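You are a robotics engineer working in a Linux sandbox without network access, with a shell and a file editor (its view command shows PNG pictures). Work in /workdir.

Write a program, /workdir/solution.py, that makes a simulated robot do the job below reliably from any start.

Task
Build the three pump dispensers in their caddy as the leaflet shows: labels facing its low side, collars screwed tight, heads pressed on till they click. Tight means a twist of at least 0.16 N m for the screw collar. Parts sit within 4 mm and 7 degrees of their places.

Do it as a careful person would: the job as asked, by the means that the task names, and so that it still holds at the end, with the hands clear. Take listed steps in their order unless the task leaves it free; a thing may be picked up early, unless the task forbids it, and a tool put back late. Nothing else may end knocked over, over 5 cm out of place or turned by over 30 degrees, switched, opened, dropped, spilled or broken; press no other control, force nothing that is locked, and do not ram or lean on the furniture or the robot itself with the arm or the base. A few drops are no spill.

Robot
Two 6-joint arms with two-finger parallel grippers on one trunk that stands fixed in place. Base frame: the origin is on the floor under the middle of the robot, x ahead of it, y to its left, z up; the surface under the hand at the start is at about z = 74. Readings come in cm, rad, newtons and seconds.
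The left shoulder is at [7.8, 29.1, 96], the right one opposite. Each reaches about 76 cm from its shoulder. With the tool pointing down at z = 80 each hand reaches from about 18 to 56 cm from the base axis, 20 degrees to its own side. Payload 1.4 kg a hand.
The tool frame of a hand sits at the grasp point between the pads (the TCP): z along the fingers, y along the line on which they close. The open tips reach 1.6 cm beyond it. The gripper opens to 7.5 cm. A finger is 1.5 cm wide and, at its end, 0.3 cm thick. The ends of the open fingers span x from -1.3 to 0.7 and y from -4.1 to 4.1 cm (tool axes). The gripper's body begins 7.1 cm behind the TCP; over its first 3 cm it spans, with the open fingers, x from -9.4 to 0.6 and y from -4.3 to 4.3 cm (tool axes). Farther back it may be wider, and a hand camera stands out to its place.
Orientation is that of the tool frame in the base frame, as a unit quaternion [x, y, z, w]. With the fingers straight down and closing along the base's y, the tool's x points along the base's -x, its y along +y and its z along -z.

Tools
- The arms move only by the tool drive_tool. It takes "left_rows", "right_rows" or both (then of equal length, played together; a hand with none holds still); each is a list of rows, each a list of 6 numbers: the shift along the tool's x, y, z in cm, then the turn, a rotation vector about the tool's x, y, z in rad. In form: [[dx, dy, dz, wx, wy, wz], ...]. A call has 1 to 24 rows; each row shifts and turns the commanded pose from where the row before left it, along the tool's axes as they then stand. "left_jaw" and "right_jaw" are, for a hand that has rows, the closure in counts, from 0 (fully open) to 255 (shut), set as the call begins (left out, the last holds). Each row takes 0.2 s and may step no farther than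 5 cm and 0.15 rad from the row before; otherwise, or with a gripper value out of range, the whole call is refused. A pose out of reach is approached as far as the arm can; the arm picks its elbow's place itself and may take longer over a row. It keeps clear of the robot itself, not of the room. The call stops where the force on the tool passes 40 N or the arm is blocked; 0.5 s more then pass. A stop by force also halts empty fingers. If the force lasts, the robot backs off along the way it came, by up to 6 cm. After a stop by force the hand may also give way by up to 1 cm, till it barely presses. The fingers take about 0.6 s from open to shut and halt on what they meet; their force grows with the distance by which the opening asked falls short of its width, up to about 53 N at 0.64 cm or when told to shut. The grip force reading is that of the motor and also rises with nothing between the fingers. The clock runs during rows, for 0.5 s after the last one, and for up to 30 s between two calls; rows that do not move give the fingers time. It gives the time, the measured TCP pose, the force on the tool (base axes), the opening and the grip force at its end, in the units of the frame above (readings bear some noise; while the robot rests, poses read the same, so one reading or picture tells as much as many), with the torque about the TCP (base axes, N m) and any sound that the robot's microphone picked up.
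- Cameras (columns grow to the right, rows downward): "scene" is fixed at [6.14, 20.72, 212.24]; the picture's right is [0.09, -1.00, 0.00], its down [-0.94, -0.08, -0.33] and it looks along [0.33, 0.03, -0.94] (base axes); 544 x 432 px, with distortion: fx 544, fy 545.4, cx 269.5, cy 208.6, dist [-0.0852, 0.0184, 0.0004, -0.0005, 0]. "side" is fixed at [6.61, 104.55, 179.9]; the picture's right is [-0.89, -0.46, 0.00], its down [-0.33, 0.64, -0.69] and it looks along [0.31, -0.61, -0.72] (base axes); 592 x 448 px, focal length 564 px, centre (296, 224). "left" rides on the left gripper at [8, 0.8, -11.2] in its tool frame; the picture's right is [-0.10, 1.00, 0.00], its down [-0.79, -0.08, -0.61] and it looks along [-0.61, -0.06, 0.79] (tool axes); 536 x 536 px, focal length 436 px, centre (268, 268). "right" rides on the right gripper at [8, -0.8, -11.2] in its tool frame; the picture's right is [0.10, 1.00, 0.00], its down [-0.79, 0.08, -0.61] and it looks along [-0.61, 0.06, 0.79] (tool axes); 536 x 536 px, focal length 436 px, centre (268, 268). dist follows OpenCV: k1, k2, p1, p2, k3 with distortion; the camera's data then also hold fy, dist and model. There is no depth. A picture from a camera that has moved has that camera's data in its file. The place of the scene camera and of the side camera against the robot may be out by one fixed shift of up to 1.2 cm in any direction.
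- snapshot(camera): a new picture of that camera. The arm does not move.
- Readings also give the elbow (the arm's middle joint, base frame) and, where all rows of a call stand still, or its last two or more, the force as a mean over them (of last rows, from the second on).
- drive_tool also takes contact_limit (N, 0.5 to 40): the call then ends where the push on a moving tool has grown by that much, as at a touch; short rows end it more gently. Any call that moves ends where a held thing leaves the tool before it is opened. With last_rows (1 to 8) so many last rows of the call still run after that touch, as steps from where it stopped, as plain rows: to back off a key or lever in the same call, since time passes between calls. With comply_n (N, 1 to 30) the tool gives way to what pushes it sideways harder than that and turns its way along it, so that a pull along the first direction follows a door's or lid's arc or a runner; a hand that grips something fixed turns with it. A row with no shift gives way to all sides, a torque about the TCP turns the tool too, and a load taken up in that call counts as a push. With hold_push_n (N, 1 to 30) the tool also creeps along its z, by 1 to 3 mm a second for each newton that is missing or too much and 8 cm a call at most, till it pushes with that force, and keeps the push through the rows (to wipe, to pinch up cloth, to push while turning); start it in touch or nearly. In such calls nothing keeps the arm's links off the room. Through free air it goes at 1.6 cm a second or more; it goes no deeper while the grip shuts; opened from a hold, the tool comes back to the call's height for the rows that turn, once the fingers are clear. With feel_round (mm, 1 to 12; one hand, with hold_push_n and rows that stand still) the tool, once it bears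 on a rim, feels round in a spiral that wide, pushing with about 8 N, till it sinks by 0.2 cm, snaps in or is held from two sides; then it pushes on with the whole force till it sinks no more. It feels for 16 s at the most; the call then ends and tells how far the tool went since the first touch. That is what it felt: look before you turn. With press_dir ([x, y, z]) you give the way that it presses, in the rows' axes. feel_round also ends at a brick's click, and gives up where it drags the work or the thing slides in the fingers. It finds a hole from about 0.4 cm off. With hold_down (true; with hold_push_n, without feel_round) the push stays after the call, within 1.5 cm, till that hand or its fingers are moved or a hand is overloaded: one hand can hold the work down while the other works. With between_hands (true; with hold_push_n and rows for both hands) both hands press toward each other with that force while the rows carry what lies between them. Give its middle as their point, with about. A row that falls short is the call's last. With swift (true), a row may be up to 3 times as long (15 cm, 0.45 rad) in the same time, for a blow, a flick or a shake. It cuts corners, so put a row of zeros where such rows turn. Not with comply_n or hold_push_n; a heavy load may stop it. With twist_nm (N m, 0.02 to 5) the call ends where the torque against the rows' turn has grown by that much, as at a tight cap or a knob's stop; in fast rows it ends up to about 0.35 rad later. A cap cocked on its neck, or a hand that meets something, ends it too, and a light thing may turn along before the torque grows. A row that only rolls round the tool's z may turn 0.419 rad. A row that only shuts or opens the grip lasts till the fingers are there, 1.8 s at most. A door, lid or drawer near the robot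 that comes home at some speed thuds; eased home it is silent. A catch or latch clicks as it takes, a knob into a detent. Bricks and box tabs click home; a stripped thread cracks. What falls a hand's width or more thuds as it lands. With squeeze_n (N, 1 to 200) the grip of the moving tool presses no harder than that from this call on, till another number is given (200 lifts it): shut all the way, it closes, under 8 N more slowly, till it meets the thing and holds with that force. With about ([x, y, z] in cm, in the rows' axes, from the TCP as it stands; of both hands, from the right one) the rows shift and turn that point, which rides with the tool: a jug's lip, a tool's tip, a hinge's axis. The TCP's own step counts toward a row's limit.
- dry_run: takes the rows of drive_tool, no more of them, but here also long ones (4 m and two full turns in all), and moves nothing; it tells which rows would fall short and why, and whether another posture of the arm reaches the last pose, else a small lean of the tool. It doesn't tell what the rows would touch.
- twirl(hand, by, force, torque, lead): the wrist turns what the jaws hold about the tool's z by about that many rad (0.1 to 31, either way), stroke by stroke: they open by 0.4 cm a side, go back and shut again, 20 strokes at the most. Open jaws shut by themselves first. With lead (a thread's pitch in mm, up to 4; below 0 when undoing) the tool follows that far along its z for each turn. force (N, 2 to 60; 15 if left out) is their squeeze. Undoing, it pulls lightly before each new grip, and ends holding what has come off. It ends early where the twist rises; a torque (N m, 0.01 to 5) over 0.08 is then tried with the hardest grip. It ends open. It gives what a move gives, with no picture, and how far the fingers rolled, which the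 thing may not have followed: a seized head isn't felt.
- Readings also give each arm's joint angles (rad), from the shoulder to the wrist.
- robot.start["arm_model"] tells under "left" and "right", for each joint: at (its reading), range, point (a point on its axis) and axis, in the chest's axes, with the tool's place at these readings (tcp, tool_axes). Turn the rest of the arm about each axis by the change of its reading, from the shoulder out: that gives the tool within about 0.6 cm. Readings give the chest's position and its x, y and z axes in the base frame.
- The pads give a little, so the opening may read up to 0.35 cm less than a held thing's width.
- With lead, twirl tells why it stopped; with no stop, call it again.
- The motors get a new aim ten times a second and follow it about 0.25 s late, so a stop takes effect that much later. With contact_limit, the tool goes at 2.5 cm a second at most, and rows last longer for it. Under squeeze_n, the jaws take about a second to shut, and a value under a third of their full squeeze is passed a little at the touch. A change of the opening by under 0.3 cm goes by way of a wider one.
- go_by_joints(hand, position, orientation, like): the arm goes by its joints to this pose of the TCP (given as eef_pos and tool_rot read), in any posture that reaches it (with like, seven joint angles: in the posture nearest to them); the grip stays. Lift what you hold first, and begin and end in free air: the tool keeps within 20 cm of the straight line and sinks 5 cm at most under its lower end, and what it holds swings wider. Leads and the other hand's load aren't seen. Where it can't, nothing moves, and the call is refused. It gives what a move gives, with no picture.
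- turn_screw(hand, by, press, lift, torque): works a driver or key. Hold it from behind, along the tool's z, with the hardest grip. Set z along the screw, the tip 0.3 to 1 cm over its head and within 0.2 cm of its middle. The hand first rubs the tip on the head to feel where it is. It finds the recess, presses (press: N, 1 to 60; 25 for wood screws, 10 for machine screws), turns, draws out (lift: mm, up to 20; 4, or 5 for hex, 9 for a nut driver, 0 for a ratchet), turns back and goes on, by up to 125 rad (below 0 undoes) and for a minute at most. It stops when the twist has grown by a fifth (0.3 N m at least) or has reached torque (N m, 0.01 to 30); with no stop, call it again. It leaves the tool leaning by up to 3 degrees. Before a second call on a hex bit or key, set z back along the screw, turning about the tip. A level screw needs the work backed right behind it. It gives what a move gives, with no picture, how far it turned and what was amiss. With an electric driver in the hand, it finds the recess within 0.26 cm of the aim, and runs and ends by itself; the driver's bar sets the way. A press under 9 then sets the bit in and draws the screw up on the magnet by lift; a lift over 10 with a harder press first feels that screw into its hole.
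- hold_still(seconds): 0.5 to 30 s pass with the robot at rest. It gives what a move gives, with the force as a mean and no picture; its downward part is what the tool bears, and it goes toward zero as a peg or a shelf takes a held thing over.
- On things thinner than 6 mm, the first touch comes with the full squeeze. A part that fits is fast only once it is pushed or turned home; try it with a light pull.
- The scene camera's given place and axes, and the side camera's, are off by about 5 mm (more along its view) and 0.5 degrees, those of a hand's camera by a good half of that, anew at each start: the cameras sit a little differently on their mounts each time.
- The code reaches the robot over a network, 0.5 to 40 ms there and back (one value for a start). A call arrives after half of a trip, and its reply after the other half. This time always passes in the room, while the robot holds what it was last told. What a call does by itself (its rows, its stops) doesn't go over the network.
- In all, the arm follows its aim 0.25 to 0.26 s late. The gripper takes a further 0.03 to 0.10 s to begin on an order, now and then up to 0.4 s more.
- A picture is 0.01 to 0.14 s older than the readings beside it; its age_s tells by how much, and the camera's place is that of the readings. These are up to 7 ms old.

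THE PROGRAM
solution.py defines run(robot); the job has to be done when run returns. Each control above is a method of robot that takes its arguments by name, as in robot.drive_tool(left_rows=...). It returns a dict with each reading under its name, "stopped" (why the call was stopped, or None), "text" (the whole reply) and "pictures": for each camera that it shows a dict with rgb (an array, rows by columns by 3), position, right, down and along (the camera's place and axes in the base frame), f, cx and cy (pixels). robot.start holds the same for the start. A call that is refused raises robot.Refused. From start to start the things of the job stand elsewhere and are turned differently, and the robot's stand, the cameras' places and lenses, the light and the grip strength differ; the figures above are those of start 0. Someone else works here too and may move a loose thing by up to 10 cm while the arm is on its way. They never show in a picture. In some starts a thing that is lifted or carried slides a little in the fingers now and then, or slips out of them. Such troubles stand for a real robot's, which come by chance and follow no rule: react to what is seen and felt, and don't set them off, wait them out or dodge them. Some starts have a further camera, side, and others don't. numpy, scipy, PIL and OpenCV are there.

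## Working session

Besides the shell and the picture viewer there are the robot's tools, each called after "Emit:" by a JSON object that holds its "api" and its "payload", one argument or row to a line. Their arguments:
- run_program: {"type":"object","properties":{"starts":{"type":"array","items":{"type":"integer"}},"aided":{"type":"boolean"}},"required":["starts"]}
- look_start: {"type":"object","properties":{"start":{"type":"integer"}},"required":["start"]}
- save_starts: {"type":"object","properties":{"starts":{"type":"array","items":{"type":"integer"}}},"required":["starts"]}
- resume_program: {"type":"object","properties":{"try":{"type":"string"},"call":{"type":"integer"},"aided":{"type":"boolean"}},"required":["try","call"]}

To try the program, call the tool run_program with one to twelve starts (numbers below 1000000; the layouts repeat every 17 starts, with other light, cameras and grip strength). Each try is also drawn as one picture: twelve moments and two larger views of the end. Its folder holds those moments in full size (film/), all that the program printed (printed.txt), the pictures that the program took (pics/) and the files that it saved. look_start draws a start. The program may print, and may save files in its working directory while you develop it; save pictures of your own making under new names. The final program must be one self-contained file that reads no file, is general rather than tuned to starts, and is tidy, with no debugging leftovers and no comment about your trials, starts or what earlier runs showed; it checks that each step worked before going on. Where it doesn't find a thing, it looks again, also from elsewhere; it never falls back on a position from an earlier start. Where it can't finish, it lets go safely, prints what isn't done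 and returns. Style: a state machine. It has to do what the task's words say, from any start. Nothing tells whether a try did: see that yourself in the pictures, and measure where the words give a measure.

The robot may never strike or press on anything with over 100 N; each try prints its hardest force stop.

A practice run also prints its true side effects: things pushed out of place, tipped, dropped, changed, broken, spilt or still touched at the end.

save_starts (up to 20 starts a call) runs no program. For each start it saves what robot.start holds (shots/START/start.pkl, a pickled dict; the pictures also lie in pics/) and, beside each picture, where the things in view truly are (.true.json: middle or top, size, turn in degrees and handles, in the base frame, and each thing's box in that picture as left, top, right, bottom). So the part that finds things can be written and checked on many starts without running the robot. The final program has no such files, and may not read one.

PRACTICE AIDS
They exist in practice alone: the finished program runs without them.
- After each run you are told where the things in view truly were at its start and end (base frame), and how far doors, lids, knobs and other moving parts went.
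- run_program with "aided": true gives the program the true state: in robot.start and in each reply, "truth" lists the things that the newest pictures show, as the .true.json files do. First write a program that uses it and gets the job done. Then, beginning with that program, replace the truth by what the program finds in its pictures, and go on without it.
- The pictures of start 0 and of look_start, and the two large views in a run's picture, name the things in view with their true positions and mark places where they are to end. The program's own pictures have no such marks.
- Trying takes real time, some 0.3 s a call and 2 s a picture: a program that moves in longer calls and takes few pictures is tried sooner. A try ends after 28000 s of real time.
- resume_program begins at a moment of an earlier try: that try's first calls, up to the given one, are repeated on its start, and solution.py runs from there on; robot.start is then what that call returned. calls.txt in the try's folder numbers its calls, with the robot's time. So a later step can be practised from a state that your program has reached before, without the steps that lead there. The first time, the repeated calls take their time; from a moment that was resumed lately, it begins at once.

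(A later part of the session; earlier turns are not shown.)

```bash
cd /workdir; for s in 1 4 5 8; do echo "#### $s"; grep "PRINT\|DROP\|STAND\|== app\|POISE" runs/023_start$s/log.txt | cut -c1-190 | head -70; done
```

```text
#### 1
[18 51s] == approach green bottle left cost 0.67 tilt 10 green [42.39 60.75 74.  ]  
[47 114s] == approach brown bottle left cost 0.78 tilt 20 brown [56.48 36.19 74.  ]  
[80 184s] == approach blue bottle left cost 0.67 tilt 10 blue [44.37 45.9  73.99]  
[118 256s] == approach seal of the green bottle left cost 0.53 tilt 10 seal [33.75 13.35 74.02]  
[133 281s] DROP seal [43.27 25.   91.18] lean 0
[135 284s] PRINT seal of the green bottle: the seal slipped out of the left hand
[137 288s] == approach seal of the green bottle left cost 0.54 tilt 10 seal [36.27 40.94 74.01]  
[149 308s] DROP seal [43.28 32.43 90.59] lean 3
[151 310s] PRINT seal of the green bottle: the seal slipped out of the left hand
[152 312s]   STAND from None seal true [35.1 42.  74.6] yaw -70.0 tilt 180 err [-0.16  0.41  0.04] dyaw 0.0 lean 0.0
[153 313s]   STAND from [34.96 42.41 74.  ] seal true [35.1 42.  74.6] yaw -70.0 tilt 180 err [0.35 0.82 0.04] dyaw -0.0 lean 0.0
[155 320s]   STAND from [35.45 42.82 74.  ] seal true [35.1 42.  74.6] yaw -70.0 tilt 180 err [0.18 0.36 0.02] dyaw 0.0 lean 180.0
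[155 320s]   POISE 0.00 -> 1.00 seal true [35.1 42.  74.6] yaw -70.0 tilt 180 err [0.18 0.37 0.02] dyaw -0.0 lean 180.0
[156 322s]   STAND from None seal true [42.9 23.2 74.6] yaw -111.0 tilt 180 err [-0.16  0.67  0.04] dyaw -0.0 lean 0.0
[159 329s]   STAND from [42.77 23.87 74.  ] seal true [42.9 23.2 74.6] yaw -111.0 tilt 180 err [0.06 0.51 0.02] dyaw -0.0 lean 180.0
[159 329s]   POISE 0.00 -> 1.00 seal true [42.9 23.2 74.6] yaw -111.0 tilt 180 err [0.05 0.51 0.02] dyaw -0.0 lean 180.0
[161 332s] == approach seal of the green bottle left cost 0.54 tilt 10 seal [24.64  8.62 74.  ]  
[172 352s] DROP seal [28.16  8.69 77.91] lean 2
[174 354s] PRINT seal of the green bottle: the seal slipped out of the left hand
[176 357s]   STAND from None seal true [27.8  8.3 74.6] yaw 178.0 tilt 0 err [0.21 0.65 0.04] dyaw -0.0 lean 0.0
[178 361s]   POISE 0.00 -> 1.00 seal true [27.8  8.3 74.6] yaw 178.0 tilt 0 err [0.22 0.59 0.04] dyaw -0.0 lean 0.0
[180 364s] == approach seal of the green bottle left cost 0.54 tilt 10 seal [28.02  8.89 74.  ]  
[205 410s] == approach seal of the brown bottle left cost 8.58 tilt 160 seal [42.97 23.75 75.25] RELAY [36.   54.   75.26] 
[223 460s]   STAND from None seal true [36.1 53.4 74.6] yaw -68.0 tilt 180 err [-0.09  0.58  0.02] dyaw 0.0 lean 180.0
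[223 461s]   POISE 0.00 -> 1.00 seal true [36.1 53.4 74.6] yaw -68.0 tilt 180 err [-0.09  0.58  0.02] dyaw -0.0 lean 180.0
[225 470s] == approach seal of the brown bottle left cost 15.95 tilt -135 seal [36.01 53.95 75.26] RELAY [28.54 59.69 75.41] 
[243 512s]   STAND from None seal true [29.6 58.4 74.6] yaw -95.0 tilt 0 err [0.04 0.52 0.04] dyaw -0.0 lean 0.0
[243 512s]   POISE 0.00 -> 1.00 seal true [29.6 58.4 74.6] yaw -95.0 tilt 0 err [0.04 0.52 0.04] dyaw -0.0 lean 0.0
[245 515s] == approach seal of the brown bottle left cost 0.55 tilt 10 seal [29.48 58.76 74.  ]  
[271 570s] == approach seal of the blue bottle left cost 15.94 tilt -135 seal [35.2  42.53 75.24] RELAY [33.69 56.54 75.41] 
[288 609s]   STAND from None seal true [34.3 56.5 75. ] yaw -8.0 tilt 69 err [-0.17  0.49  0.08] dyaw -0.0 lean 69.0
[288 609s]   POISE 0.00 -> 1.00 seal true [34.3 56.5 75. ] yaw -8.0 tilt 69 err [-0.17  0.5   0.09] dyaw 0.0 lean 68.3
[290 612s] == approach seal of the blue bottle left cost 1.30 tilt 35 seal [33.97 57.55 74.84]  
[320 679s] == approach pump of the green bottle left cost 1.99 tilt 40 pump [50.3  -6.43 86.  ]  
[354 733s] == approach pump of the brown bottle left cost 2.30 tilt 50 pump [ 50.31 -12.42  86.02]  
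[369 752s] DROP pump [ 56.81   5.28 102.08] lean 4
[371 754s] PRINT pump of the brown bottle: the pump slipped out of the left hand
[373 757s]   STAND from None pump true [ 50.  -19.   82.4] yaw -90.0 tilt 0 err [-46.54 -58.12  -7.49] dyaw 0.0 lean 85.0
[379 768s] PRINT pump of the brown bottle: got no clear view of the pump
[381 772s]   STAND from None pump true [ 50.  -19.   82.4] yaw -90.0 tilt 0 err [-46.65 -57.73  -7.49] dyaw 0.0 lean 85.0
[385 779s] PRINT pump of the brown bottle: got no clear view of the pump
[386 781s]   STAND from None pump true [45.5 28.8 84.3] yaw -33.0 tilt 0 err [-67.9  -26.4   -9.39] dyaw 0.0 lean 85.0
[387 783s]   STAND from [-22.4    5.99  75.22] pump true [ 50.  -19.   82.4] yaw -90.0 tilt 0 err [-46.62 -57.53  -7.49] dyaw 0.0 lean 85.0
[392 791s] PRINT pump of the brown bottle: got no clear view of the pump
[394 795s] == approach pump of the brown bottle left cost 3.17 tilt 60 pump [ 50.28 -18.41  85.98]  
[422 844s] PRINT pump of the brown bottle: it missed its way in
[454 919s] PRINT pump of the brown bottle: the pump does not sit in its place
[455 921s]   STAND from None pump true [60.6 -3.3 74.9] yaw -1.0 tilt 85 err [0.22 0.59 0.01] dyaw -0.0 lean 85.0
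[458 928s]   POISE 0.00 -> 1.00 pump true [60.6 -3.3 74.9] yaw -1.0 tilt 85 err [ 0.23  0.62 -0.05] dyaw -0.0 lean 84.4
[534 1115s] PRINT Not done: pump of the brown bottle, pump of the blue bottle, collar of the green bottle, collar of the brown bottle, collar of the blue bottle, head of the green bottle, he
#### 4
[5 19s]   STAND from [30.78 68.18 74.  ] seal true [29.8 69.5 74.6] yaw 11.0 tilt 0 err [ 0.53 -1.59  0.04] dyaw -0.0 lean 0.0
[6 21s]   STAND from [30.34 67.88 74.  ] seal true [29.8 69.5 74.6] yaw 11.0 tilt 0 err [ 0.87 -1.32  0.04] dyaw -0.0 lean 0.0
[15 49s] == approach green bottle left cost 1.62 tilt 35 head [62.42 15.16 74.  ] RELAY [21.23 63.34 74.  ] 
[18 58s]   STAND from [62.42 15.16 74.  ] head true [58.  13.1 75.1] yaw 175.0 tilt 0 err [ 0.58 -0.23 -0.  ] dyaw 1.1 lean 0.0
[20 68s] == approach green bottle right cost 4.30 tilt 62 head [58.58 10.4  73.99] DRAG [57.46  0.46 73.99] 
[40 118s]   POISE 0.70 -> 1.70 head true [56.8  5.4 75.1] yaw 180.0 tilt 0 err [ 0.56 -1.26 -0.01] dyaw -0.1 lean 0.0
[40 119s] == approach green bottle right cost 3.42 tilt 45 head [57.36  2.59 73.99] RELAY [40.   18.45 74.  ] 
[57 151s] DROP head [ 62.14 -16.22  96.48] lean 10
[59 155s] PRINT green bottle: the head slipped out of the right hand
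[63 164s]   STAND from None head true [ 85.1 -19.8  75.1] yaw -57.0 tilt 180 err [ 0.17 -1.24 -0.1 ] dyaw -123.0 lean 180.0
[63 164s]   POISE 0.00 -> 1.00 head true [ 85.1 -19.8  75.1] yaw -57.0 tilt 180 err [-0.04 -1.25 -0.1 ] dyaw -31.1 lean 180.0
[63 168s] == approach green bottle right cost 5.75 tilt 60 pump [50.42  9.86 86.  ]  
[73 193s] == approach green bottle right cost 4.13 tilt -154 head [ 83.9  -21.85  76.1 ] DRAG [ 65.93 -22.9   76.1 ] 
[92 249s]   POISE 0.70 -> 1.70 head true [ 80.5 -19.9  75.1] yaw -89.0 tilt 180 err [-0.01 -1.34 -0.1 ] dyaw -37.2 lean 180.0
[92 251s] == approach green bottle right cost 2.93 tilt -166 head [ 78.94 -21.24  76.1 ] DRAG [ 69.97 -25.66  76.1 ] 
[109 318s]   POISE 0.70 -> 1.70 head true [ 76.4 -22.4  75.1] yaw -59.0 tilt 180 err [-0.74 -0.92 -0.1 ] dyaw -38.5 lean 180.0
[109 321s] == approach green bottle right cost 2.09 tilt -177 head [ 74.29 -24.05  76.1 ] DRAG [ 67.36 -23.06  76.1 ] 
[125 381s]   POISE 0.70 -> 1.70 head true [ 74.5 -21.7  75.1] yaw -92.0 tilt 180 err [-0.84 -1.24 -0.1 ] dyaw 43.8 lean 180.0
[125 384s] == approach green bottle right cost 1.84 tilt 177 head [ 72.12 -22.86  76.1 ] DRAG [ 68.95 -25.31  76.1 ] 
[143 432s]   POISE 0.70 -> 1.70 head true [ 73.9 -22.8  75.1] yaw -69.0 tilt 180 err [-0.68 -1.34 -0.1 ] dyaw 9.1 lean 180.0
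[143 435s] == approach green bottle right cost 1.86 tilt -177 head [ 71.76 -24.67  76.1 ] DRAG [ 67.8 -24.1  76.1] 
[161 484s]   POISE 0.70 -> 1.70 head true [ 71.3 -21.9  75.1] yaw -103.0 tilt 180 err [-0.79 -1.27 -0.1 ] dyaw 67.6 lean 180.0
[162 492s] DROP pump [ 51.44 -11.25  90.46] lean 42
[164 496s] PRINT green bottle: the pump slipped out of the right hand
[165 498s]   STAND from [30.64 68.41 74.  ] seal true [29.8 69.5 74.6] yaw 11.0 tilt 0 err [ 0.46 -1.36  0.04] dyaw 0.0 lean 0.0
[165 499s]   STAND from None pump true [ 47.2 -11.6  74.9] yaw -77.0 tilt 85 err [-0.26 -1.21  0.01] dyaw 0.0 lean 85.0
[166 502s]   STAND from [30.27 68.11 74.  ] seal true [29.8 69.5 74.6] yaw 11.0 tilt 0 err [ 0.77 -1.02  0.04] dyaw -0.0 lean 0.0
[166 504s] == approach green bottle left cost 3.72 tilt 65 green [40.16 92.37 74.  ]  
[202 584s]   STAND from [30.62 68.46 74.  ] seal true [29.8 69.5 74.6] yaw 11.0 tilt 0 err [ 0.44 -1.29  0.04] dyaw -0.0 lean 0.0
[203 588s]   STAND from [30.25 68.15 74.  ] seal true [29.8 69.5 74.6] yaw 11.0 tilt 0 err [ 0.73 -0.96  0.04] dyaw -0.0 lean 0.0
[203 590s] == approach brown bottle left cost 0.70 tilt 15 brown [49.13 52.6  74.  ]  
[237 652s]   STAND from [30.61 68.51 74.  ] seal true [29.8 69.5 74.6] yaw 11.0 tilt 0 err [ 0.43 -1.27  0.04] dyaw 0.0 lean 0.0
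[238 656s]   STAND from [30.24 68.18 74.  ] seal true [29.8 69.5 74.6] yaw 11.0 tilt 0 err [ 0.71 -0.95  0.04] dyaw -0.0 lean 0.0
[238 657s] == approach blue bottle left cost 4.83 tilt 70 blue [57.58 82.56 74.  ]  
[274 730s]   STAND from [30.58 68.5  74.  ] seal true [29.8 69.5 74.6] yaw 11.0 tilt 0 err [ 0.44 -1.24  0.04] dyaw 0.0 lean 0.0
[275 734s]   STAND from [30.24 68.19 74.  ] seal true [29.8 69.5 74.6] yaw 11.0 tilt 0 err [ 0.69 -0.94  0.04] dyaw -0.0 lean 0.0
[275 734s]   STAND from [23.   12.52 74.  ] head true [23.7 12.1 75.1] yaw 26.0 tilt 0 err [-4.01 -6.62 -0.  ] dyaw 139.7 lean 0.0
[278 741s]   STAND from [30.58 68.55 74.  ] seal true [29.8 69.5 74.6] yaw 11.0 tilt 0 err [ 0.44 -1.26  0.04] dyaw 0.0 lean 0.0
[278 742s]   STAND from [19.4  3.7 74. ] head true [23.7 12.1 75.1] yaw 26.0 tilt 0 err [-0.02 -0.94 -0.  ] dyaw -0.2 lean 0.0
[279 745s]   STAND from [30.25 68.18 74.  ] seal true [29.8 69.5 74.6] yaw 11.0 tilt 0 err [ 0.68 -0.93  0.04] dyaw -0.0 lean 0.0
[279 745s]   STAND from [23.01 12.55 74.  ] head true [23.7 12.1 75.1] yaw 26.0 tilt 0 err [ 4.88  6.02 -0.1 ] dyaw 64.0 lean 180.0
[279 746s]   STAND from [ 50.33 -11.77  75.31] pump true [ 47.2 -11.6  74.9] yaw -77.0 tilt 85 err [ 2.16 -0.82  0.01] dyaw -0.0 lean 85.0
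[279 746s] == approach seal of the green bottle left cost 0.54 tilt 10 seal [30.52 68.57 74.  ]  
[290 762s] DROP seal [41.24 57.82 82.82] lean 1
[292 764s] PRINT seal of the green bottle: the seal slipped out of the left hand
[293 765s]   STAND from None seal true [40.5 58.4 74.6] yaw -4.0 tilt 0 err [ 0.33 -1.38  0.04] dyaw -0.0 lean 0.0
[293 766s]   STAND from [30.12 17.87 76.1 ] head true [23.7 12.1 75.1] yaw 26.0 tilt 0 err [-0.02 -0.95 -0.  ] dyaw -0.2 lean 0.0
[293 766s]   STAND from [ 45.77 -12.66  75.22] pump true [ 47.2 -11.6  74.9] yaw -77.0 tilt 85 err [-0.3  -1.18  0.01] dyaw 0.0 lean 85.0
[294 769s]   STAND from [40.96 56.92 74.  ] seal true [40.5 58.4 74.6] yaw -4.0 tilt 0 err [ 0.66 -0.97  0.04] dyaw -0.0 lean 0.0
[296 774s]   POISE 0.00 -> 1.00 seal true [40.5 58.4 74.6] yaw -4.0 tilt 0 err [ 0.51 -1.01  0.04] dyaw 0.0 lean 0.0
[298 777s] == approach seal of the green bottle left cost 0.54 tilt 10 seal [41.02 57.4  74.  ]  
[325 808s] == approach seal of the brown bottle left cost 0.56 tilt 10 seal [38.39 58.29 73.97]  
[336 821s] DROP seal [39.77 42.14 91.95] lean 0
[338 823s] PRINT seal of the brown bottle: the seal slipped out of the left hand
[342 828s] == approach seal of the blue bottle left cost 0.57 tilt 5 seal [22.67 31.44 73.99]  
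[346 834s]   POISE 0.00 -> 1.00 head true [23.7 12.1 75.1] yaw 26.0 tilt 0 err [-0.02 -0.95  0.  ] dyaw 0.1 lean 0.0
[358 847s] DROP seal [29.76 32.94 87.06] lean 2
[360 849s] PRINT seal of the blue bottle: the seal slipped out of the left hand
[361 850s]   STAND from None seal true [28.6 34.  74.6] yaw 68.0 tilt 0 err [ 0.25 -0.84  0.04] dyaw -0.0 lean 0.0
[364 857s]   POISE 0.00 -> 1.00 seal true [28.6 34.  74.6] yaw 68.0 tilt 0 err [ 0.19 -1.01  0.05] dyaw 0.0 lean 0.0
[366 859s] == approach seal of the blue bottle left cost 0.77 tilt -10 seal [28.79 32.99 74.01]  
[393 904s]   POISE 0.00 -> 1.00 pump true [ 47.2 -11.6  74.9] yaw -77.0 tilt 85 err [-0.31 -1.22 -0.01] dyaw 0.0 lean 85.2
[395 908s] == approach pump of the green bottle left cost 0.91 tilt 25 pump [50.07 15.72 86.02]  
[432 976s] == approach pump of the brown bottle left cost 0.81 tilt 20 pump [50.16 21.72 86.01]  
[466 1033s] == approach pump of the blue bottle right cost 7.14 tilt 90 pump [ 50.35 -11.86  75.18]  
[510 1115s] == approach collar of the green bottle left cost 0.51 tilt 15 collar [24.22 52.01 74.03]  
[544 1225s] == approach collar of the brown bottle left cost 0.48 tilt 10 collar [35.28 13.83 74.  ]  
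[554 1264s] DROP collar [39.12 27.5  90.04] lean 6
[556 1267s] PRINT collar of the brown bottle: the collar slipped out of the left hand
[557 1270s]   STAND from None collar true [49.  33.1 75.1] yaw 86.0 tilt 180 err [ 0.33 -1.19 -0.  ] dyaw 0.0 lean 0.0
#### 5
[8 27s]   STAND from [28.36 13.23 74.  ] seal true [31.6  6.  74.6] yaw 125.0 tilt 0 err [-2.26  3.32  0.04] dyaw 0.0 lean 0.0
[8 27s]   STAND from [33.8  -0.71 74.  ] collar true [34.3  0.2 75.1] yaw 156.0 tilt 0 err [-2.69  3.69 -0.  ] dyaw 0.0 lean 0.0
[10 33s]   STAND from [46.27 12.9  74.  ] caddy true [45.9 11.  77.1] yaw -90.0 tilt 0 err [-0.25 -0.48 -0.  ] dyaw -0.4 lean 0.0
[19 54s]   STAND from None seal true [31.6  6.  74.6] yaw 125.0 tilt 0 err [ 0.01 -0.84  0.04] dyaw 0.0 lean 0.0
[19 56s] == approach green bottle left cost 0.55 tilt 40 collar [59.27  7.52 74.01] RELAY [40. 40. 74.] 
[43 124s] == approach green bottle left cost 0.69 tilt 10 green [49.24 30.31 73.99]  
[72 179s] == approach brown bottle left cost 0.70 tilt 15 brown [42.25 54.01 74.01]  
[109 255s] == approach blue bottle left cost 0.78 tilt 20 blue [51.36 46.65 74.  ]  
[121 279s] DROP blue [56.65 11.25 87.59] lean 14
[123 283s] PRINT blue bottle: the blue slipped out of the left hand
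[124 284s]   STAND from None blue true [63.2  8.4 76.5] yaw -101.0 tilt 90 err [ 0.01 -0.77  0.05] dyaw -0.3 lean 90.0
[127 290s]   POISE 0.00 -> 1.00 blue true [63.2  8.4 76.5] yaw -101.0 tilt 90 err [ 0.06 -0.79 -0.01] dyaw -2.7 lean 90.1
[129 294s] PRINT blue bottle: no hand can take it
[131 305s] == approach blue bottle left cost 5.54 tilt 70 pump [ 54.98 -12.69  85.98]  
[145 335s] == approach blue bottle left cost 3.27 tilt 177 blue [57.27  8.8  76.48] DRAG [53.18 26.33 76.48] 
[162 406s]   POISE 0.70 -> 1.70 blue true [63.5 11.7 76.5] yaw 62.0 tilt 90 err [-0.2  -0.6  -0.01] dyaw -0.6 lean 90.0
[162 408s] == approach blue bottle left cost 3.22 tilt 177 blue [57.89 13.91 76.49] DRAG [57.6  23.9  76.49] 
[180 488s]   POISE 0.70 -> 1.70 blue true [64.6 15.3 76.5] yaw -129.0 tilt 90 err [ 0.02 -0.58 -0.01] dyaw -1.5 lean 90.0
[207 565s] PRINT blue bottle: no hand can take it
[211 576s] PRINT blue bottle: no hand can take it
[215 588s] PRINT blue bottle: no hand can take it
[219 598s] PRINT blue bottle: no hand can take it
[223 610s] PRINT blue bottle: no hand can take it
[225 614s] PRINT blue bottle: no hand can take it
[227 617s] PRINT blue bottle: no hand can take it
[229 620s] PRINT blue bottle: no hand can take it
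[231 623s] PRINT blue bottle: no hand can take it
[233 627s] PRINT blue bottle: no hand can take it
[235 630s] PRINT blue bottle: no hand can take it
[237 633s] PRINT blue bottle: no hand can take it
[239 637s] PRINT blue bottle: no hand can take it
[241 640s] PRINT blue bottle: no hand can take it
[243 644s] PRINT blue bottle: no hand can take it
[245 647s] PRINT blue bottle: no hand can take it
[247 651s] PRINT blue bottle: no hand can take it
[249 654s] PRINT blue bottle: no hand can take it
[249 654s] PRINT Not done: blue bottle, seal of the green bottle, seal of the brown bottle, seal of the blue bottle, pump of the green bottle, pump of the brown bottle, pump of the blue bott
#### 8
[20 52s] == approach green bottle left cost 0.78 tilt 20 green [34.48 53.55 74.  ]  
[33 82s] DROP green [39.44 54.39 88.94] lean 1
[35 86s] PRINT green bottle: the green slipped out of the left hand
[36 88s]   STAND from None green true [38.7 53.6 80.1] yaw 155.0 tilt 0 err [ 0.09  0.28 -0.  ] dyaw 2.4 lean 0.0
[39 94s]   POISE 0.00 -> 1.00 green true [38.7 53.6 80.1] yaw 155.0 tilt 0 err [0.05 0.24 0.  ] dyaw 0.9 lean 0.0
[41 97s] == approach green bottle left cost 0.78 tilt 20 green [38.76 53.84 74.  ]  
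[77 170s] == approach brown bottle left cost 1.09 tilt 30 brown [39.85 44.47 74.01]  
[90 196s] DROP brown [35.44 35.44 85.78] lean 13
[92 199s] PRINT brown bottle: the brown slipped out of the left hand
[102 216s]   STAND from [34.85 26.87 74.01] blue true [34.9 26.6 80.1] yaw -36.0 tilt 0 err [-0.08  0.2  -0.  ] dyaw 1.3 lean 0.0
[161 370s] PRINT brown bottle: found no brown
[227 526s] PRINT brown bottle: found no brown
[298 695s] PRINT brown bottle: found no brown
[298 695s] PRINT Not done: brown bottle, blue bottle, seal of the green bottle, seal of the brown bottle, seal of the blue bottle, pump of the green bottle, pump of the brown bottle, pump of
```

```bash
cd /workdir; ls runs; grep -h -A1 "slipped out" runs/02[01]_*/log.txt | cut -c1-170 | head -40; echo; sed -n '/^\[39[0-9] /,$p' runs/023_start1/log.txt | grep -v "look scene\|look side" | cut -c1-200 | head -120
```

```text
003_start0
004_start11
004_start12
004_start2
005_start19
006_start2
006_start5
007_start2
007_start5
008_start12
008_start13
009_start12
010_start12
011_start12
012_start12
013_start0
013_start13
013_start7
013_start8
014_start0
014_start1
014_start13
014_start3
014_start7
014_start8
015_start1
015_start10
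015_start12
015_start13
015_start3
015_start5
015_start8
015_start9
016_start1
016_start10
016_start12
016_start3
016_start5
016_start9
017_start17
017_start19
017_start21
017_start22
017_start23
017_start26
017_start27
017_start28
017_start29
017_start31
017_start32
017_start33
018_start33
019_start1
020_start0
020_start10
020_start14
020_start15
020_start16
020_start2
020_start4
020_start6
021_start10
021_start14
021_start16
021_start22
021_start23
021_start26
021_start29
021_start34
021_start36
021_start38
021_start49
021_start6
022_start1
022_start23
022_start3
022_start4
022_start5
022_start7
023_start1
023_start3
023_start4
023_start5
023_start7
023_start8
    raise Slip('the %s slipped out of the %s hand' % (load.kind, self.side))
<run_path>.Slip: the pump slipped out of the right hand

[71 531s] PRINT green bottle: the pump slipped out of the right hand
[71 531s]       collar true [68.1 -6.9 75.1] yaw 68.0 tilt 0 err [ 0.11 -0.48  0.  ] dyaw -0.0 lean 0.0
--
    raise Slip('the %s slipped out of the %s hand' % (load.kind, self.side))
<run_path>.Slip: the head slipped out of the right hand

[838 2742s] PRINT head of the blue bottle: the head slipped out of the right hand
[838 2742s]       head true [38.7 -1.5 75.1] yaw -103.0 tilt 0 err [ 1.14 -0.2   8.2 ] dyaw -3.9 lean 10.1
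--
    raise Slip('the %s slipped out of the %s hand' % (load.kind, self.side))
<run_path>.Slip: the green slipped out of the left hand

[69 416s] PRINT green bottle: the green slipped out of the left hand
[69 416s]       green true [50.5 40.  80.1] yaw -90.0 tilt 1 err [-1.46 -0.51  2.44] dyaw -3.7 lean 1.3
--
    raise Slip('the %s slipped out of the %s hand' % (load.kind, self.side))
<run_path>.Slip: the collar slipped out of the left hand

[407 1372s] PRINT collar of the green bottle: the collar slipped out of the left hand
[407 1372s]       collar true [40.3  7.2 75.1] yaw -138.0 tilt 180 err [ 2.51  1.61 14.2 ] dyaw -0.0 lean 12.4
--
    raise Slip('the %s slipped out of the %s hand' % (load.kind, self.side))
<run_path>.Slip: the pump slipped out of the left hand

[297 945s] PRINT pump of the brown bottle: the pump slipped out of the left hand
[297 945s]       pump true [47.6 40.4 84.3] yaw -42.0 tilt 0 err [-7.48  1.15 13.92] dyaw 0.0 lean 1.9

[392 791s] look right 0.3s fin1.00 fin1.00 MISS pump
[392 791s] PRINT pump of the brown bottle: got no clear view of the pump
[392 791s]       pump true [ 50.  -19.   82.4] yaw -90.0 tilt 0 err [-46.52 -57.35  -7.47] dyaw 0.0 lean 85.3
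[392 791s] == recover pump of the brown bottle 
[392 791s] == choose pump of the brown bottle 
[394 795s] == approach pump of the brown bottle left cost 3.17 tilt 60 pump [ 50.28 -18.41  85.98]  
[396 798s]   jaws (3.8899999999999997,) 3.89 0.1
[398 801s] look left 0.1s fin1.00 fin0.99 rac1.00 pum0.75
[398 801s]       pump true [ 50.  -19.   82.4] yaw -90.0 tilt 0 err [ 0.29  0.61 -0.02] dyaw -0.0 lean 0.2 Q0.75/0.99 
[398 801s] == grasp pump of the brown bottle 
[401 803s]   settle 2 calls err 1.62 [ 0.14 -0.2   0.61]
[402 804s] look left 0.1s fin1.00 fin0.97 rac1.00 pum0.92
[402 804s]       pump true [ 50.  -19.   82.4] yaw -90.0 tilt 0 err [ 0.3   0.62 -0.02] dyaw -0.0 lean 0.2 Q0.92/1.47 
[407 810s]   settle 4 calls err 1.05 [-0.05 -0.08  0.1 ]
[408 811s]   jaws (0, 45) 1.38 40.7
[410 815s] look left 0.1s pum0.83
[410 815s]       pump true [ 49.9 -18.9  93.1] yaw -90.0 tilt 1 err [0.42 0.57 0.1 ] dyaw -0.0 lean 1.0 Q0.83/2.12 inhand [ 0.09 -0.01  0.04] [ 0.   0.  -0.5]
[410 815s] == align pump of the brown bottle 
[413 826s]   END 0.00 facing 0.65 scale 13 votes 4.0 table collar true [40.5 11.4 75.1] yaw -94.0 tilt 0 err [0.15 0.55 0.  ] dyaw 0.0 lean 0.0
[413 826s]   END 0.09 facing 0.58 scale 10 votes 4.0 table collar true [56.4 17.3 75.1] yaw 77.0 tilt 0 err [0.18 0.62 0.01] dyaw 0.0 lean 0.0
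[413 826s] look left 0.1s gre0.98 sea1.00 bro0.93 col0.93 col0.99 pum0.89
[413 826s]       pump true [34.7 36.3 88.7] yaw -58.0 tilt 37 err [-0.25  0.6   0.15] dyaw -0.0 lean 41.7 Q0.89/2.10 inhand [ 0.1  -0.01  0.04] [ 0.  -0.  -0.6]
[413 826s]       brown true [37.4 29.3 81.3] yaw -3.0 tilt 0 err [ 0.07  0.52 -0.04] dyaw 0.2 lean 0.3
[415 830s] look left 0.1s rac0.99 pum0.83
[415 830s]       pump true [37.8 29.5 98.5] yaw -65.0 tilt 6 err [-0.37  0.81 -0.15] dyaw -0.0 lean 0.6 Q0.83/2.09 inhand [ 0.16 -0.01  0.03] [ 0.  -0.1 -0.6]
[415 830s]       brown true [37.4 29.3 81.3] yaw -3.0 tilt 0 err [ 0.07  0.52 -0.04] dyaw 0.2 lean 0.3
[417 832s] look left 0.1s rac0.99 pum0.83
[417 832s]       pump true [37.7 29.  96. ] yaw -66.0 tilt 5 err [-0.35  0.86 -0.19] dyaw -0.0 lean 0.8 Q0.83/2.10 inhand [ 0.16 -0.01  0.02] [ 0.  -0.1 -0.6]
[417 832s]       brown true [37.4 29.3 81.3] yaw -3.0 tilt 0 err [ 0.07  0.52 -0.04] dyaw 0.2 lean 0.3
[417 832s] == thread pump of the brown bottle 
[418 833s]   settle 1 calls err 0.96 [ 0.09 -0.05 -0.06]
[419 837s]   st  F [0.2, -0.1, 1.2] M [-0.02, -0.03, -0.04] lag [  0  11  16 -11  24  15] open 1.38 off 0.54 8.61 
[420 838s] look left 0.1s rac0.98 pum0.80 pum0.60
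[420 838s]       pump true [38.2 28.8 93. ] yaw -67.0 tilt 6 err [-0.37  0.88 -0.21] dyaw 0.0 lean 1.3 Q0.80/2.10 inhand [ 0.16 -0.01  0.02] [ 0.  -0.2 -0.6]
[420 838s]       brown true [37.3 29.4 81.4] yaw -2.0 tilt 2 err [ 0.17  0.46 -0.14] dyaw -0.8 lean 0.3
[421 842s]   st  F [1.3, 0.5, 3.0] M [-0.04, -0.05, -0.03] lag [ 0 16 21 17 16  9] open 1.38 off 1.59 5.11 
[422 844s] look left 0.5s gre0.79 rac0.98 pum0.84 pum0.71
[422 844s]       pump true [39.  29.3 89.4] yaw -66.0 tilt 8 err [ 0.04  0.6  -0.06] dyaw 0.0 lean 8.2 Q0.84/1.86 inhand [ 0.06 -0.01  0.1 ] [-0.1 -5.8 -0.6]
[422 844s]       brown true [36.8 29.4 81.6] yaw -3.0 tilt 9 err [ 0.68  0.47 -0.34] dyaw 0.2 lean 0.3
[422 844s] PRINT pump of the brown bottle: it missed its way in
[422 844s]       pump true [39.  29.3 89.4] yaw -66.0 tilt 8 err [ 0.04  0.6  -0.06] dyaw 0.0 lean 8.2
[422 844s] == recover pump of the brown bottle 
[424 849s] == choose pump of the brown bottle 
[424 849s] == align pump of the brown bottle 
[426 853s]   END 0.00 facing 0.64 scale 12 votes 4.0 table collar true [40.4 11.4 75.1] yaw -94.0 tilt 0 err [0.25 0.55 0.  ] dyaw 0.0 lean 0.0
[426 853s]   END 0.07 facing 0.57 scale 10 votes 4.0 table collar true [56.4 17.3 75.1] yaw 77.0 tilt 0 err [0.18 0.62 0.01] dyaw -0.0 lean 0.0
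[426 853s] look left 0.2s gre0.98 blu0.97 bro0.97 col0.85 col1.00 pum0.98
[426 853s]       pump true [33.9 36.3 88.2] yaw -58.0 tilt 37 err [ 0.08  0.5  -0.1 ] dyaw 0.0 lean 37.0 Q0.98/2.05 inhand [ 0.07 -0.01  0.09] [-0.2 -5.6 -0.6]
[426 853s]       brown true [37.4 29.4 81.3] yaw -3.0 tilt 0 err [ 0.12  0.49 -0.04] dyaw -0.0 lean 0.3
[428 858s] look left 0.1s rac0.99 pum0.89
[428 858s]       pump true [37.5 29.2 98.4] yaw -66.0 tilt 0 err [-0.    0.55 -0.15] dyaw 0.0 lean 0.4 Q0.89/2.08 inhand [ 0.07 -0.01  0.09] [-0.2 -5.7 -0.6]
[428 858s]       brown true [37.4 29.4 81.3] yaw -3.0 tilt 0 err [ 0.12  0.49 -0.04] dyaw -0.0 lean 0.3
[430 861s] look left 0.1s rac0.98 pum0.84 pum0.65
[430 861s]       pump true [37.5 29.3 96.1] yaw -66.0 tilt 0 err [ 0.01  0.61 -0.08] dyaw -0.0 lean 0.3 Q0.84/2.08 inhand [ 0.07 -0.01  0.09] [-0.3 -5.6 -0.6]
[430 861s]       brown true [37.4 29.4 81.3] yaw -3.0 tilt 0 err [ 0.13  0.48 -0.04] dyaw -0.0 lean 0.3
[430 861s] == inspect pump of the brown bottle 
[434 886s] look right 0.2s fin0.93 fin0.96 gre0.97 blu0.96 sea1.00 cad0.93 bro0.94 pum0.85 pum0.97 vcad3.2
[434 886s]       pump true [37.5 29.4 96. ] yaw -66.0 tilt 0 err [ 0.06  0.52 -0.08] dyaw 0.0 lean 0.1 Q0.85/2.23 inhand [-0.03  0.    0.08] [-0.9 -5.6 -0.6]
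[434 886s]       brown true [37.4 29.4 81.3] yaw -3.0 tilt 0 err [ 0.07  0.49 -0.04] dyaw -0.0 lean 0.3
[437 897s] == thread pump of the brown bottle 
[440 900s]   settle 3 calls err 0.80 [-0.01  0.05 -0.05]
[441 902s]   st  F [0.4, -0.2, 0.1] M [0.03, 0.05, 0.04] lag [ -1  12  10 -22 -12 -11] open 1.35 off 0.18 8.10 
[442 903s] look left 0.1s rac0.98 pum0.79 pum0.71
[442 903s]       pump true [37.4 29.5 92.3] yaw -66.0 tilt 0 err [ 0.09  0.54 -0.06] dyaw -0.0 lean 0.2 Q0.79/2.06 inhand [ 0.   -0.    0.13] [-0.7 -5.7 -0.6]
[442 903s]       brown true [37.4 29.4 81.3] yaw -3.0 tilt 0 err [ 0.09  0.48 -0.03] dyaw -0.0 lean 0.3
[443 906s]   st  F [0.5, 0.3, 0.2] M [0.0, 0.02, 0.01] lag [  5  16   9 -18 -10  -5] open 1.35 off 0.25 4.03 
[444 907s] look left 0.1s gre0.86 rac0.96 hea0.78 pum0.80 pum0.72
[444 907s]       pump true [37.5 29.5 88.3] yaw -66.0 tilt 0 err [ 0.1   0.55 -0.09] dyaw -0.0 lean 0.6 Q0.80/1.55 inhand [ 0.01 -0.    0.14] [-0.7 -5.8 -0.6]
[444 907s]       brown true [37.4 29.4 81.3] yaw -3.0 tilt 0 err [ 0.09  0.47 -0.03] dyaw -0.0 lean 0.3
[444 907s] == centre pump of the brown bottle 
[447 910s]   settle 3 calls err 0.54 [ 0.03 -0.01  0.1 ]
[448 911s] look left 0.1s gre0.81 bro1.00 rac0.94 hea0.83 pum0.88 pum0.70
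[448 911s]       pump true [37.4 29.3 87.9] yaw -67.0 tilt 0 err [ 0.11  0.51 -0.09] dyaw -0.0 lean 0.4 Q0.88/1.46 inhand [ 0.01 -0.    0.15] [-0.7 -5.7 -0.6]
[448 911s]       brown true [37.4 29.4 81.3] yaw -3.0 tilt 0 err [ 0.11  0.52 -0.04] dyaw -0.1 lean 0.3
[449 912s]   settle 1 calls err 0.97 [-0.03 -0.06  0.05]
[449 912s] == work_in pump of the brown bottle 
[450 915s]   st  F [0.3, 0.5, 0.6] M [-0.01, 0.03, -0.03] lag [  7  15  12 -30  16  16] open 1.35 off 0.13 0.01 
[450 915s] == release pump of the brown bottle 
[452 916s]   jaws (2.95,) 2.97 0.1
[454 919s] look left 0.5s fin0.96 fin0.99 gre0.71 sea1.00 bro1.00 rac0.94 hea0.92 pum0.72 pum0.65
[454 919s]       pump true [37.4 29.4 83.8] yaw -67.0 tilt 0 err [ 0.04  0.59 -0.04] dyaw -0.0 lean 0.4 Q0.72/0.66 
[454 919s]       brown true [37.4 29.4 81.3] yaw -3.0 tilt 0 err [ 0.1   0.52 -0.03] dyaw -0.3 lean 0.3
[454 919s] == verify pump of the brown bottle 
[454 919s] PRINT pump of the brown bottle: the pump does not sit in its place
[454 919s]       pump true [37.4 29.4 83.8] yaw -67.0 tilt 0 err [ 0.04  0.59 -0.04] dyaw -0.0 lean 0.4
[454 919s] == recover pump of the brown bottle 
[454 919s] == choose pump of the brown bottle 
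[455 921s]   STAND from None pump true [60.6 -3.3 74.9] yaw -1.0 tilt 85 err [0.22 0.59 0.01] dyaw -0.0 lean 85.0
[458 928s]   POISE 0.00 -> 1.00 pump true [60.6 -3.3 74.9] yaw -1.0 tilt 85 err [ 0.23  0.62 -0.05] dyaw -0.0 lean 84.4
[458 928s] look left 1.0s fin0.96 fin0.97 rac0.99 pum0.87
[458 928s] == choose pump of the brown bottle 
[465 953s]   END 0.00 facing 0.56 scale 9 votes 4.0 table collar true [56.4 17.3 75.1] yaw 77.0 tilt 0 err [0.21 0.62 0.01] dyaw 0.0 lean 0.0
[465 953s] look right 0.1s fin0.98 fin0.99 rac1.00 col1.00 hea0.99 pum0.88
[465 953s] == choose pump of the brown bottle 
[469 961s] look right 0.1s fin0.93 fin0.99 rac0.95 hea1.00 pum0.73
[469 961s] == choose pump of the brown bottle 
[473 967s]   END 0.00 facing 0.57 scale 9 votes 4.0 table collar true [56.4 17.3 75.1] yaw 77.0 tilt 0 err [0.21 0.63 0.01] dyaw 0.0 lean 0.0
[473 967s] look right 0.1s fin0.97 fin0.98 rac1.00 col1.00 hea1.00 pum0.87
[473 967s] == choose pump of the brown bottle 
[478 976s] look left 0.1s fin0.96 fin0.93 rac0.89 hea0.79 hea0.93 pum0.88
[478 976s] == choose pump of the brown bottle 
[484 988s]   END 0.00 facing 0.16 scale 7 votes 4.0 table collar true [56.4 17.3 75.1] yaw 77.0 tilt 0 err [0.21 0.62 0.01] dyaw 0.0 lean 0.0
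[484 988s] look right 0.1s fin0.98 fin0.99 blu0.86 sea1.00 cad0.67 rac0.79 col1.00 pum0.68 vcad3.2
[484 988s] == choose pump of the brown bottle 
[489 996s] look right 0.1s fin0.95 fin1.00 rac0.95 hea1.00 pum0.74
[489 996s] == choose pump of the brown bottle 
[497 1017s] look left 0.1s fin0.91 fin0.99 rac0.98 hea0.69 pum0.65
[497 1017s] == choose pump of the brown bottle 
[502 1024s]   END 0.00 facing 0.56 scale 9 votes 4.0 table collar true [56.4 17.3 75.1] yaw 77.0 tilt 0 err [0.21 0.63 0.01] dyaw -0.0 lean 0.0
[502 1024s] look right 0.1s fin0.96 fin1.00 rac1.00 col1.00 hea0.99 pum0.86
[502 1025s] == choose pump of the brown bottle 
[506 1031s] look left 0.1s fin0.99 fin0.93 rac0.86 hea0.76 hea0.97 pum0.83
[506 1032s] == choose pump of the brown bottle 
[512 1043s]   END -0.00 facing 0.16 scale 7 votes 4.0 table collar true [56.4 17.3 75.1] yaw 77.0 tilt 0 err [0.22 0.63 0.01] dyaw -0.0 lean 0.0
[512 1043s] look right 0.1s fin0.99 fin0.97 blu0.86 sea1.00 cad0.81 rac0.90 col1.00 pum0.65 vcad3.2
[512 1043s] == choose pump of the brown bottle 
[516 1057s]   END 0.00 facing 0.38 scale 11 votes 4.0 table collar true [56.4 17.3 75.1] yaw 77.0 tilt 0 err [0.22 0.63 0.01] dyaw 0.0 lean 0.0
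[516 1057s] look right 0.1s fin0.96 fin1.00 rac0.97 col0.68 hea0.86 pum0.53
[516 1057s] == choose pump of the brown bottle 
[523 1083s] look left 0.1s fin0.93 fin1.00 rac0.99 hea0.84 pum0.59
```

```bash
cd /workdir; cat tmp/L.sh; tmp/L.sh 023_start4 334 343 220; echo ....; grep "PRINT\|DROP\|== app\|== trim" runs/023_start4/log.txt | cut -c1-190 | tail -32
```

```text
#!/bin/bash
# L.sh run from to
awk -v a=$2 -v b=$3 '{n=substr($1,2)+0} /^\[/{on=(n>=a&&n<=b)} on' /workdir/runs/$1/log.txt | sed -E 's/ [0-9]+s\]/]/; s/  +/ /g; s/\[ /[/g' | cut -c1-${4:-190}
[335] look left 0.0s sea1.00
[335] seal true [38. 59.3 77.2] yaw 29.0 tilt 0 err [0.58 -1.06 -0.07] dyaw 0.0 lean 0.3 Q1.00/0.65 inhand [-0. -0. 0.] [-0. -0. 0.]
[335] == align seal of the brown bottle 
[336] DROP seal [39.77 42.14 91.95] lean 0
[337] TEXT None ['heard: thud']
[338] Traceback (most recent call last):
 File "solution.py", line 2258, in step
 self.state = self.state()
 ~~~~~~~~~~^^
 File "solution.py", line 2649, in align
 arm.travel(arm.postures(self.carried_to(place.entry + HOVER)))
 ~~~~~~~~~~^^^^^^^^^^^^^^^^^^^^^^^^^^^^^^^^^^^^^^^^^^^^^^^^^^^^
 File "solution.py", line 1715, in travel
 self.follow(path)
 ~~~~~~~~~~~^^^^^^
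 File "solution.py", line 3111, in follow
 self.command([self.aim] * 4, **{self.side + '_jaw': 255}, squeeze_n=200)
 ~~~~~~~~~~~~^^^^^^^^^^^^^^^^^^^^^^^^^^^^^^^^^^^^^^^^^^^^^^^^^^^^^^^^^^^^
 File "solution.py", line 1627, in command
 raise Slip('the %s slipped out of the %s hand' % (load.kind, self.side))
<run_path>.Slip: the seal slipped out of the left hand

[338] PRINT seal of the brown bottle: the seal slipped out of the left hand
[338] seal true [47.6 39.9 87.2] yaw -15.0 tilt 0 err [-7.38 -0.41 4.13] dyaw -0.0 lean 0.6
[338] == slipped seal of the brown bottle 
[338] == recover seal of the brown bottle 
[338] == choose seal of the brown bottle 
[339] look scene 0.1s 
[340] look side 0.1s sea0.44
[340] == choose seal of the brown bottle 
[340] == gather seal of the blue bottle 
[340] == choose seal of the blue bottle 
[341] look scene 0.1s 
[342] look side 0.1s sea0.38
[342] == approach seal of the blue bottle left cost 0.57 tilt 5 seal [22.67 31.44 73.99] 
[343] jaws (4.82,) 4.83 0.1
....
[556 1267s] PRINT collar of the brown bottle: the collar slipped out of the left hand
[562 1283s] == approach collar of the brown bottle left cost 0.67 tilt -10 collar [42.59  7.51 74.  ]  
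[576 1333s] DROP collar [33.7  16.42 98.05] lean 0
[578 1338s] PRINT collar of the brown bottle: the collar slipped out of the left hand
[586 1369s] == approach collar of the brown bottle left cost 15.28 tilt -135 collar [43.76 14.29 76.2 ] RELAY [28.94 59.46 75.92] 
[615 1469s] == approach collar of the brown bottle left cost 2.71 tilt 55 collar [29.37 59.58 75.6 ]  
[650 1548s] PRINT collar of the blue bottle: no hand can take it
[653 1560s] == approach collar of the blue bottle left cost 6.97 tilt 62 collar [49.3  31.79 76.2 ] DRAG [39.32 31.21 76.2 ] 
[666 1604s] == approach collar of the blue bottle left cost 8.52 tilt -140 collar [39.4  31.46 76.2 ] RELAY [36.  54.  76.2] 
[687 1660s] == approach collar of the blue bottle left cost 15.31 tilt -135 collar [35.77 54.15 76.2 ] RELAY [28.94 59.46 75.92] 
[713 1708s] == approach collar of the blue bottle left cost 2.73 tilt 55 collar [29.16 59.22 75.58]  
[749 1815s] == approach head of the green bottle left cost 0.69 tilt 20 head [22.98 12.52 74.  ]  
[762 1837s] DROP head [42.32 18.6  87.73] lean 7
[764 1840s] PRINT head of the green bottle: the head slipped out of the left hand
[770 1851s] == approach head of the green bottle left cost 0.70 tilt 20 head [34.63 26.64 73.99]  
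[780 1868s] DROP head [46.95 30.1  85.53] lean 3
[782 1870s] PRINT head of the green bottle: the head slipped out of the left hand
[784 1879s] == approach head of the green bottle left cost 16.50 tilt 90 head [35.67 19.   75.06]  
[812 1954s] == trim head of the green bottle [-104.2   -0.9]
[838 2015s] == trim head of the green bottle [-69.6   1.2]
[863 2065s] == trim head of the green bottle [-36.1   1.7]
[889 2132s] PRINT head of the green bottle: the green does not sit in its place
[889 2132s] == trim head of the green bottle [4.4 5.6]
[926 2215s] PRINT head of the brown bottle: got no clear view of the head
[928 2222s] == approach head of the brown bottle right cost 55.17 tilt -140 head [ 69.48 -23.21  76.1 ] RELAY [ 36.66 -10.77  76.1 ] 
[965 2296s] == approach head of the brown bottle right cost 44.48 tilt -135 head [ 36.77 -10.58  76.1 ] RELAY [35.86 -4.12 75.57] 
[999 2359s] == approach head of the brown bottle left cost 15.89 tilt -55 head [35.88 -4.46 75.05]  
[1034 2438s] == trim head of the brown bottle [-71.8   0.3]
[1051 2474s] == trim head of the brown bottle [-33.1  -0. ]
[1074 2528s] == trim head of the brown bottle [4.9 1.8]
[1097 2590s] == trim head of the brown bottle [-8.1  2.2]
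[1105 2612s] PRINT Not done: head of the brown bottle, head of the blue bottle.
```

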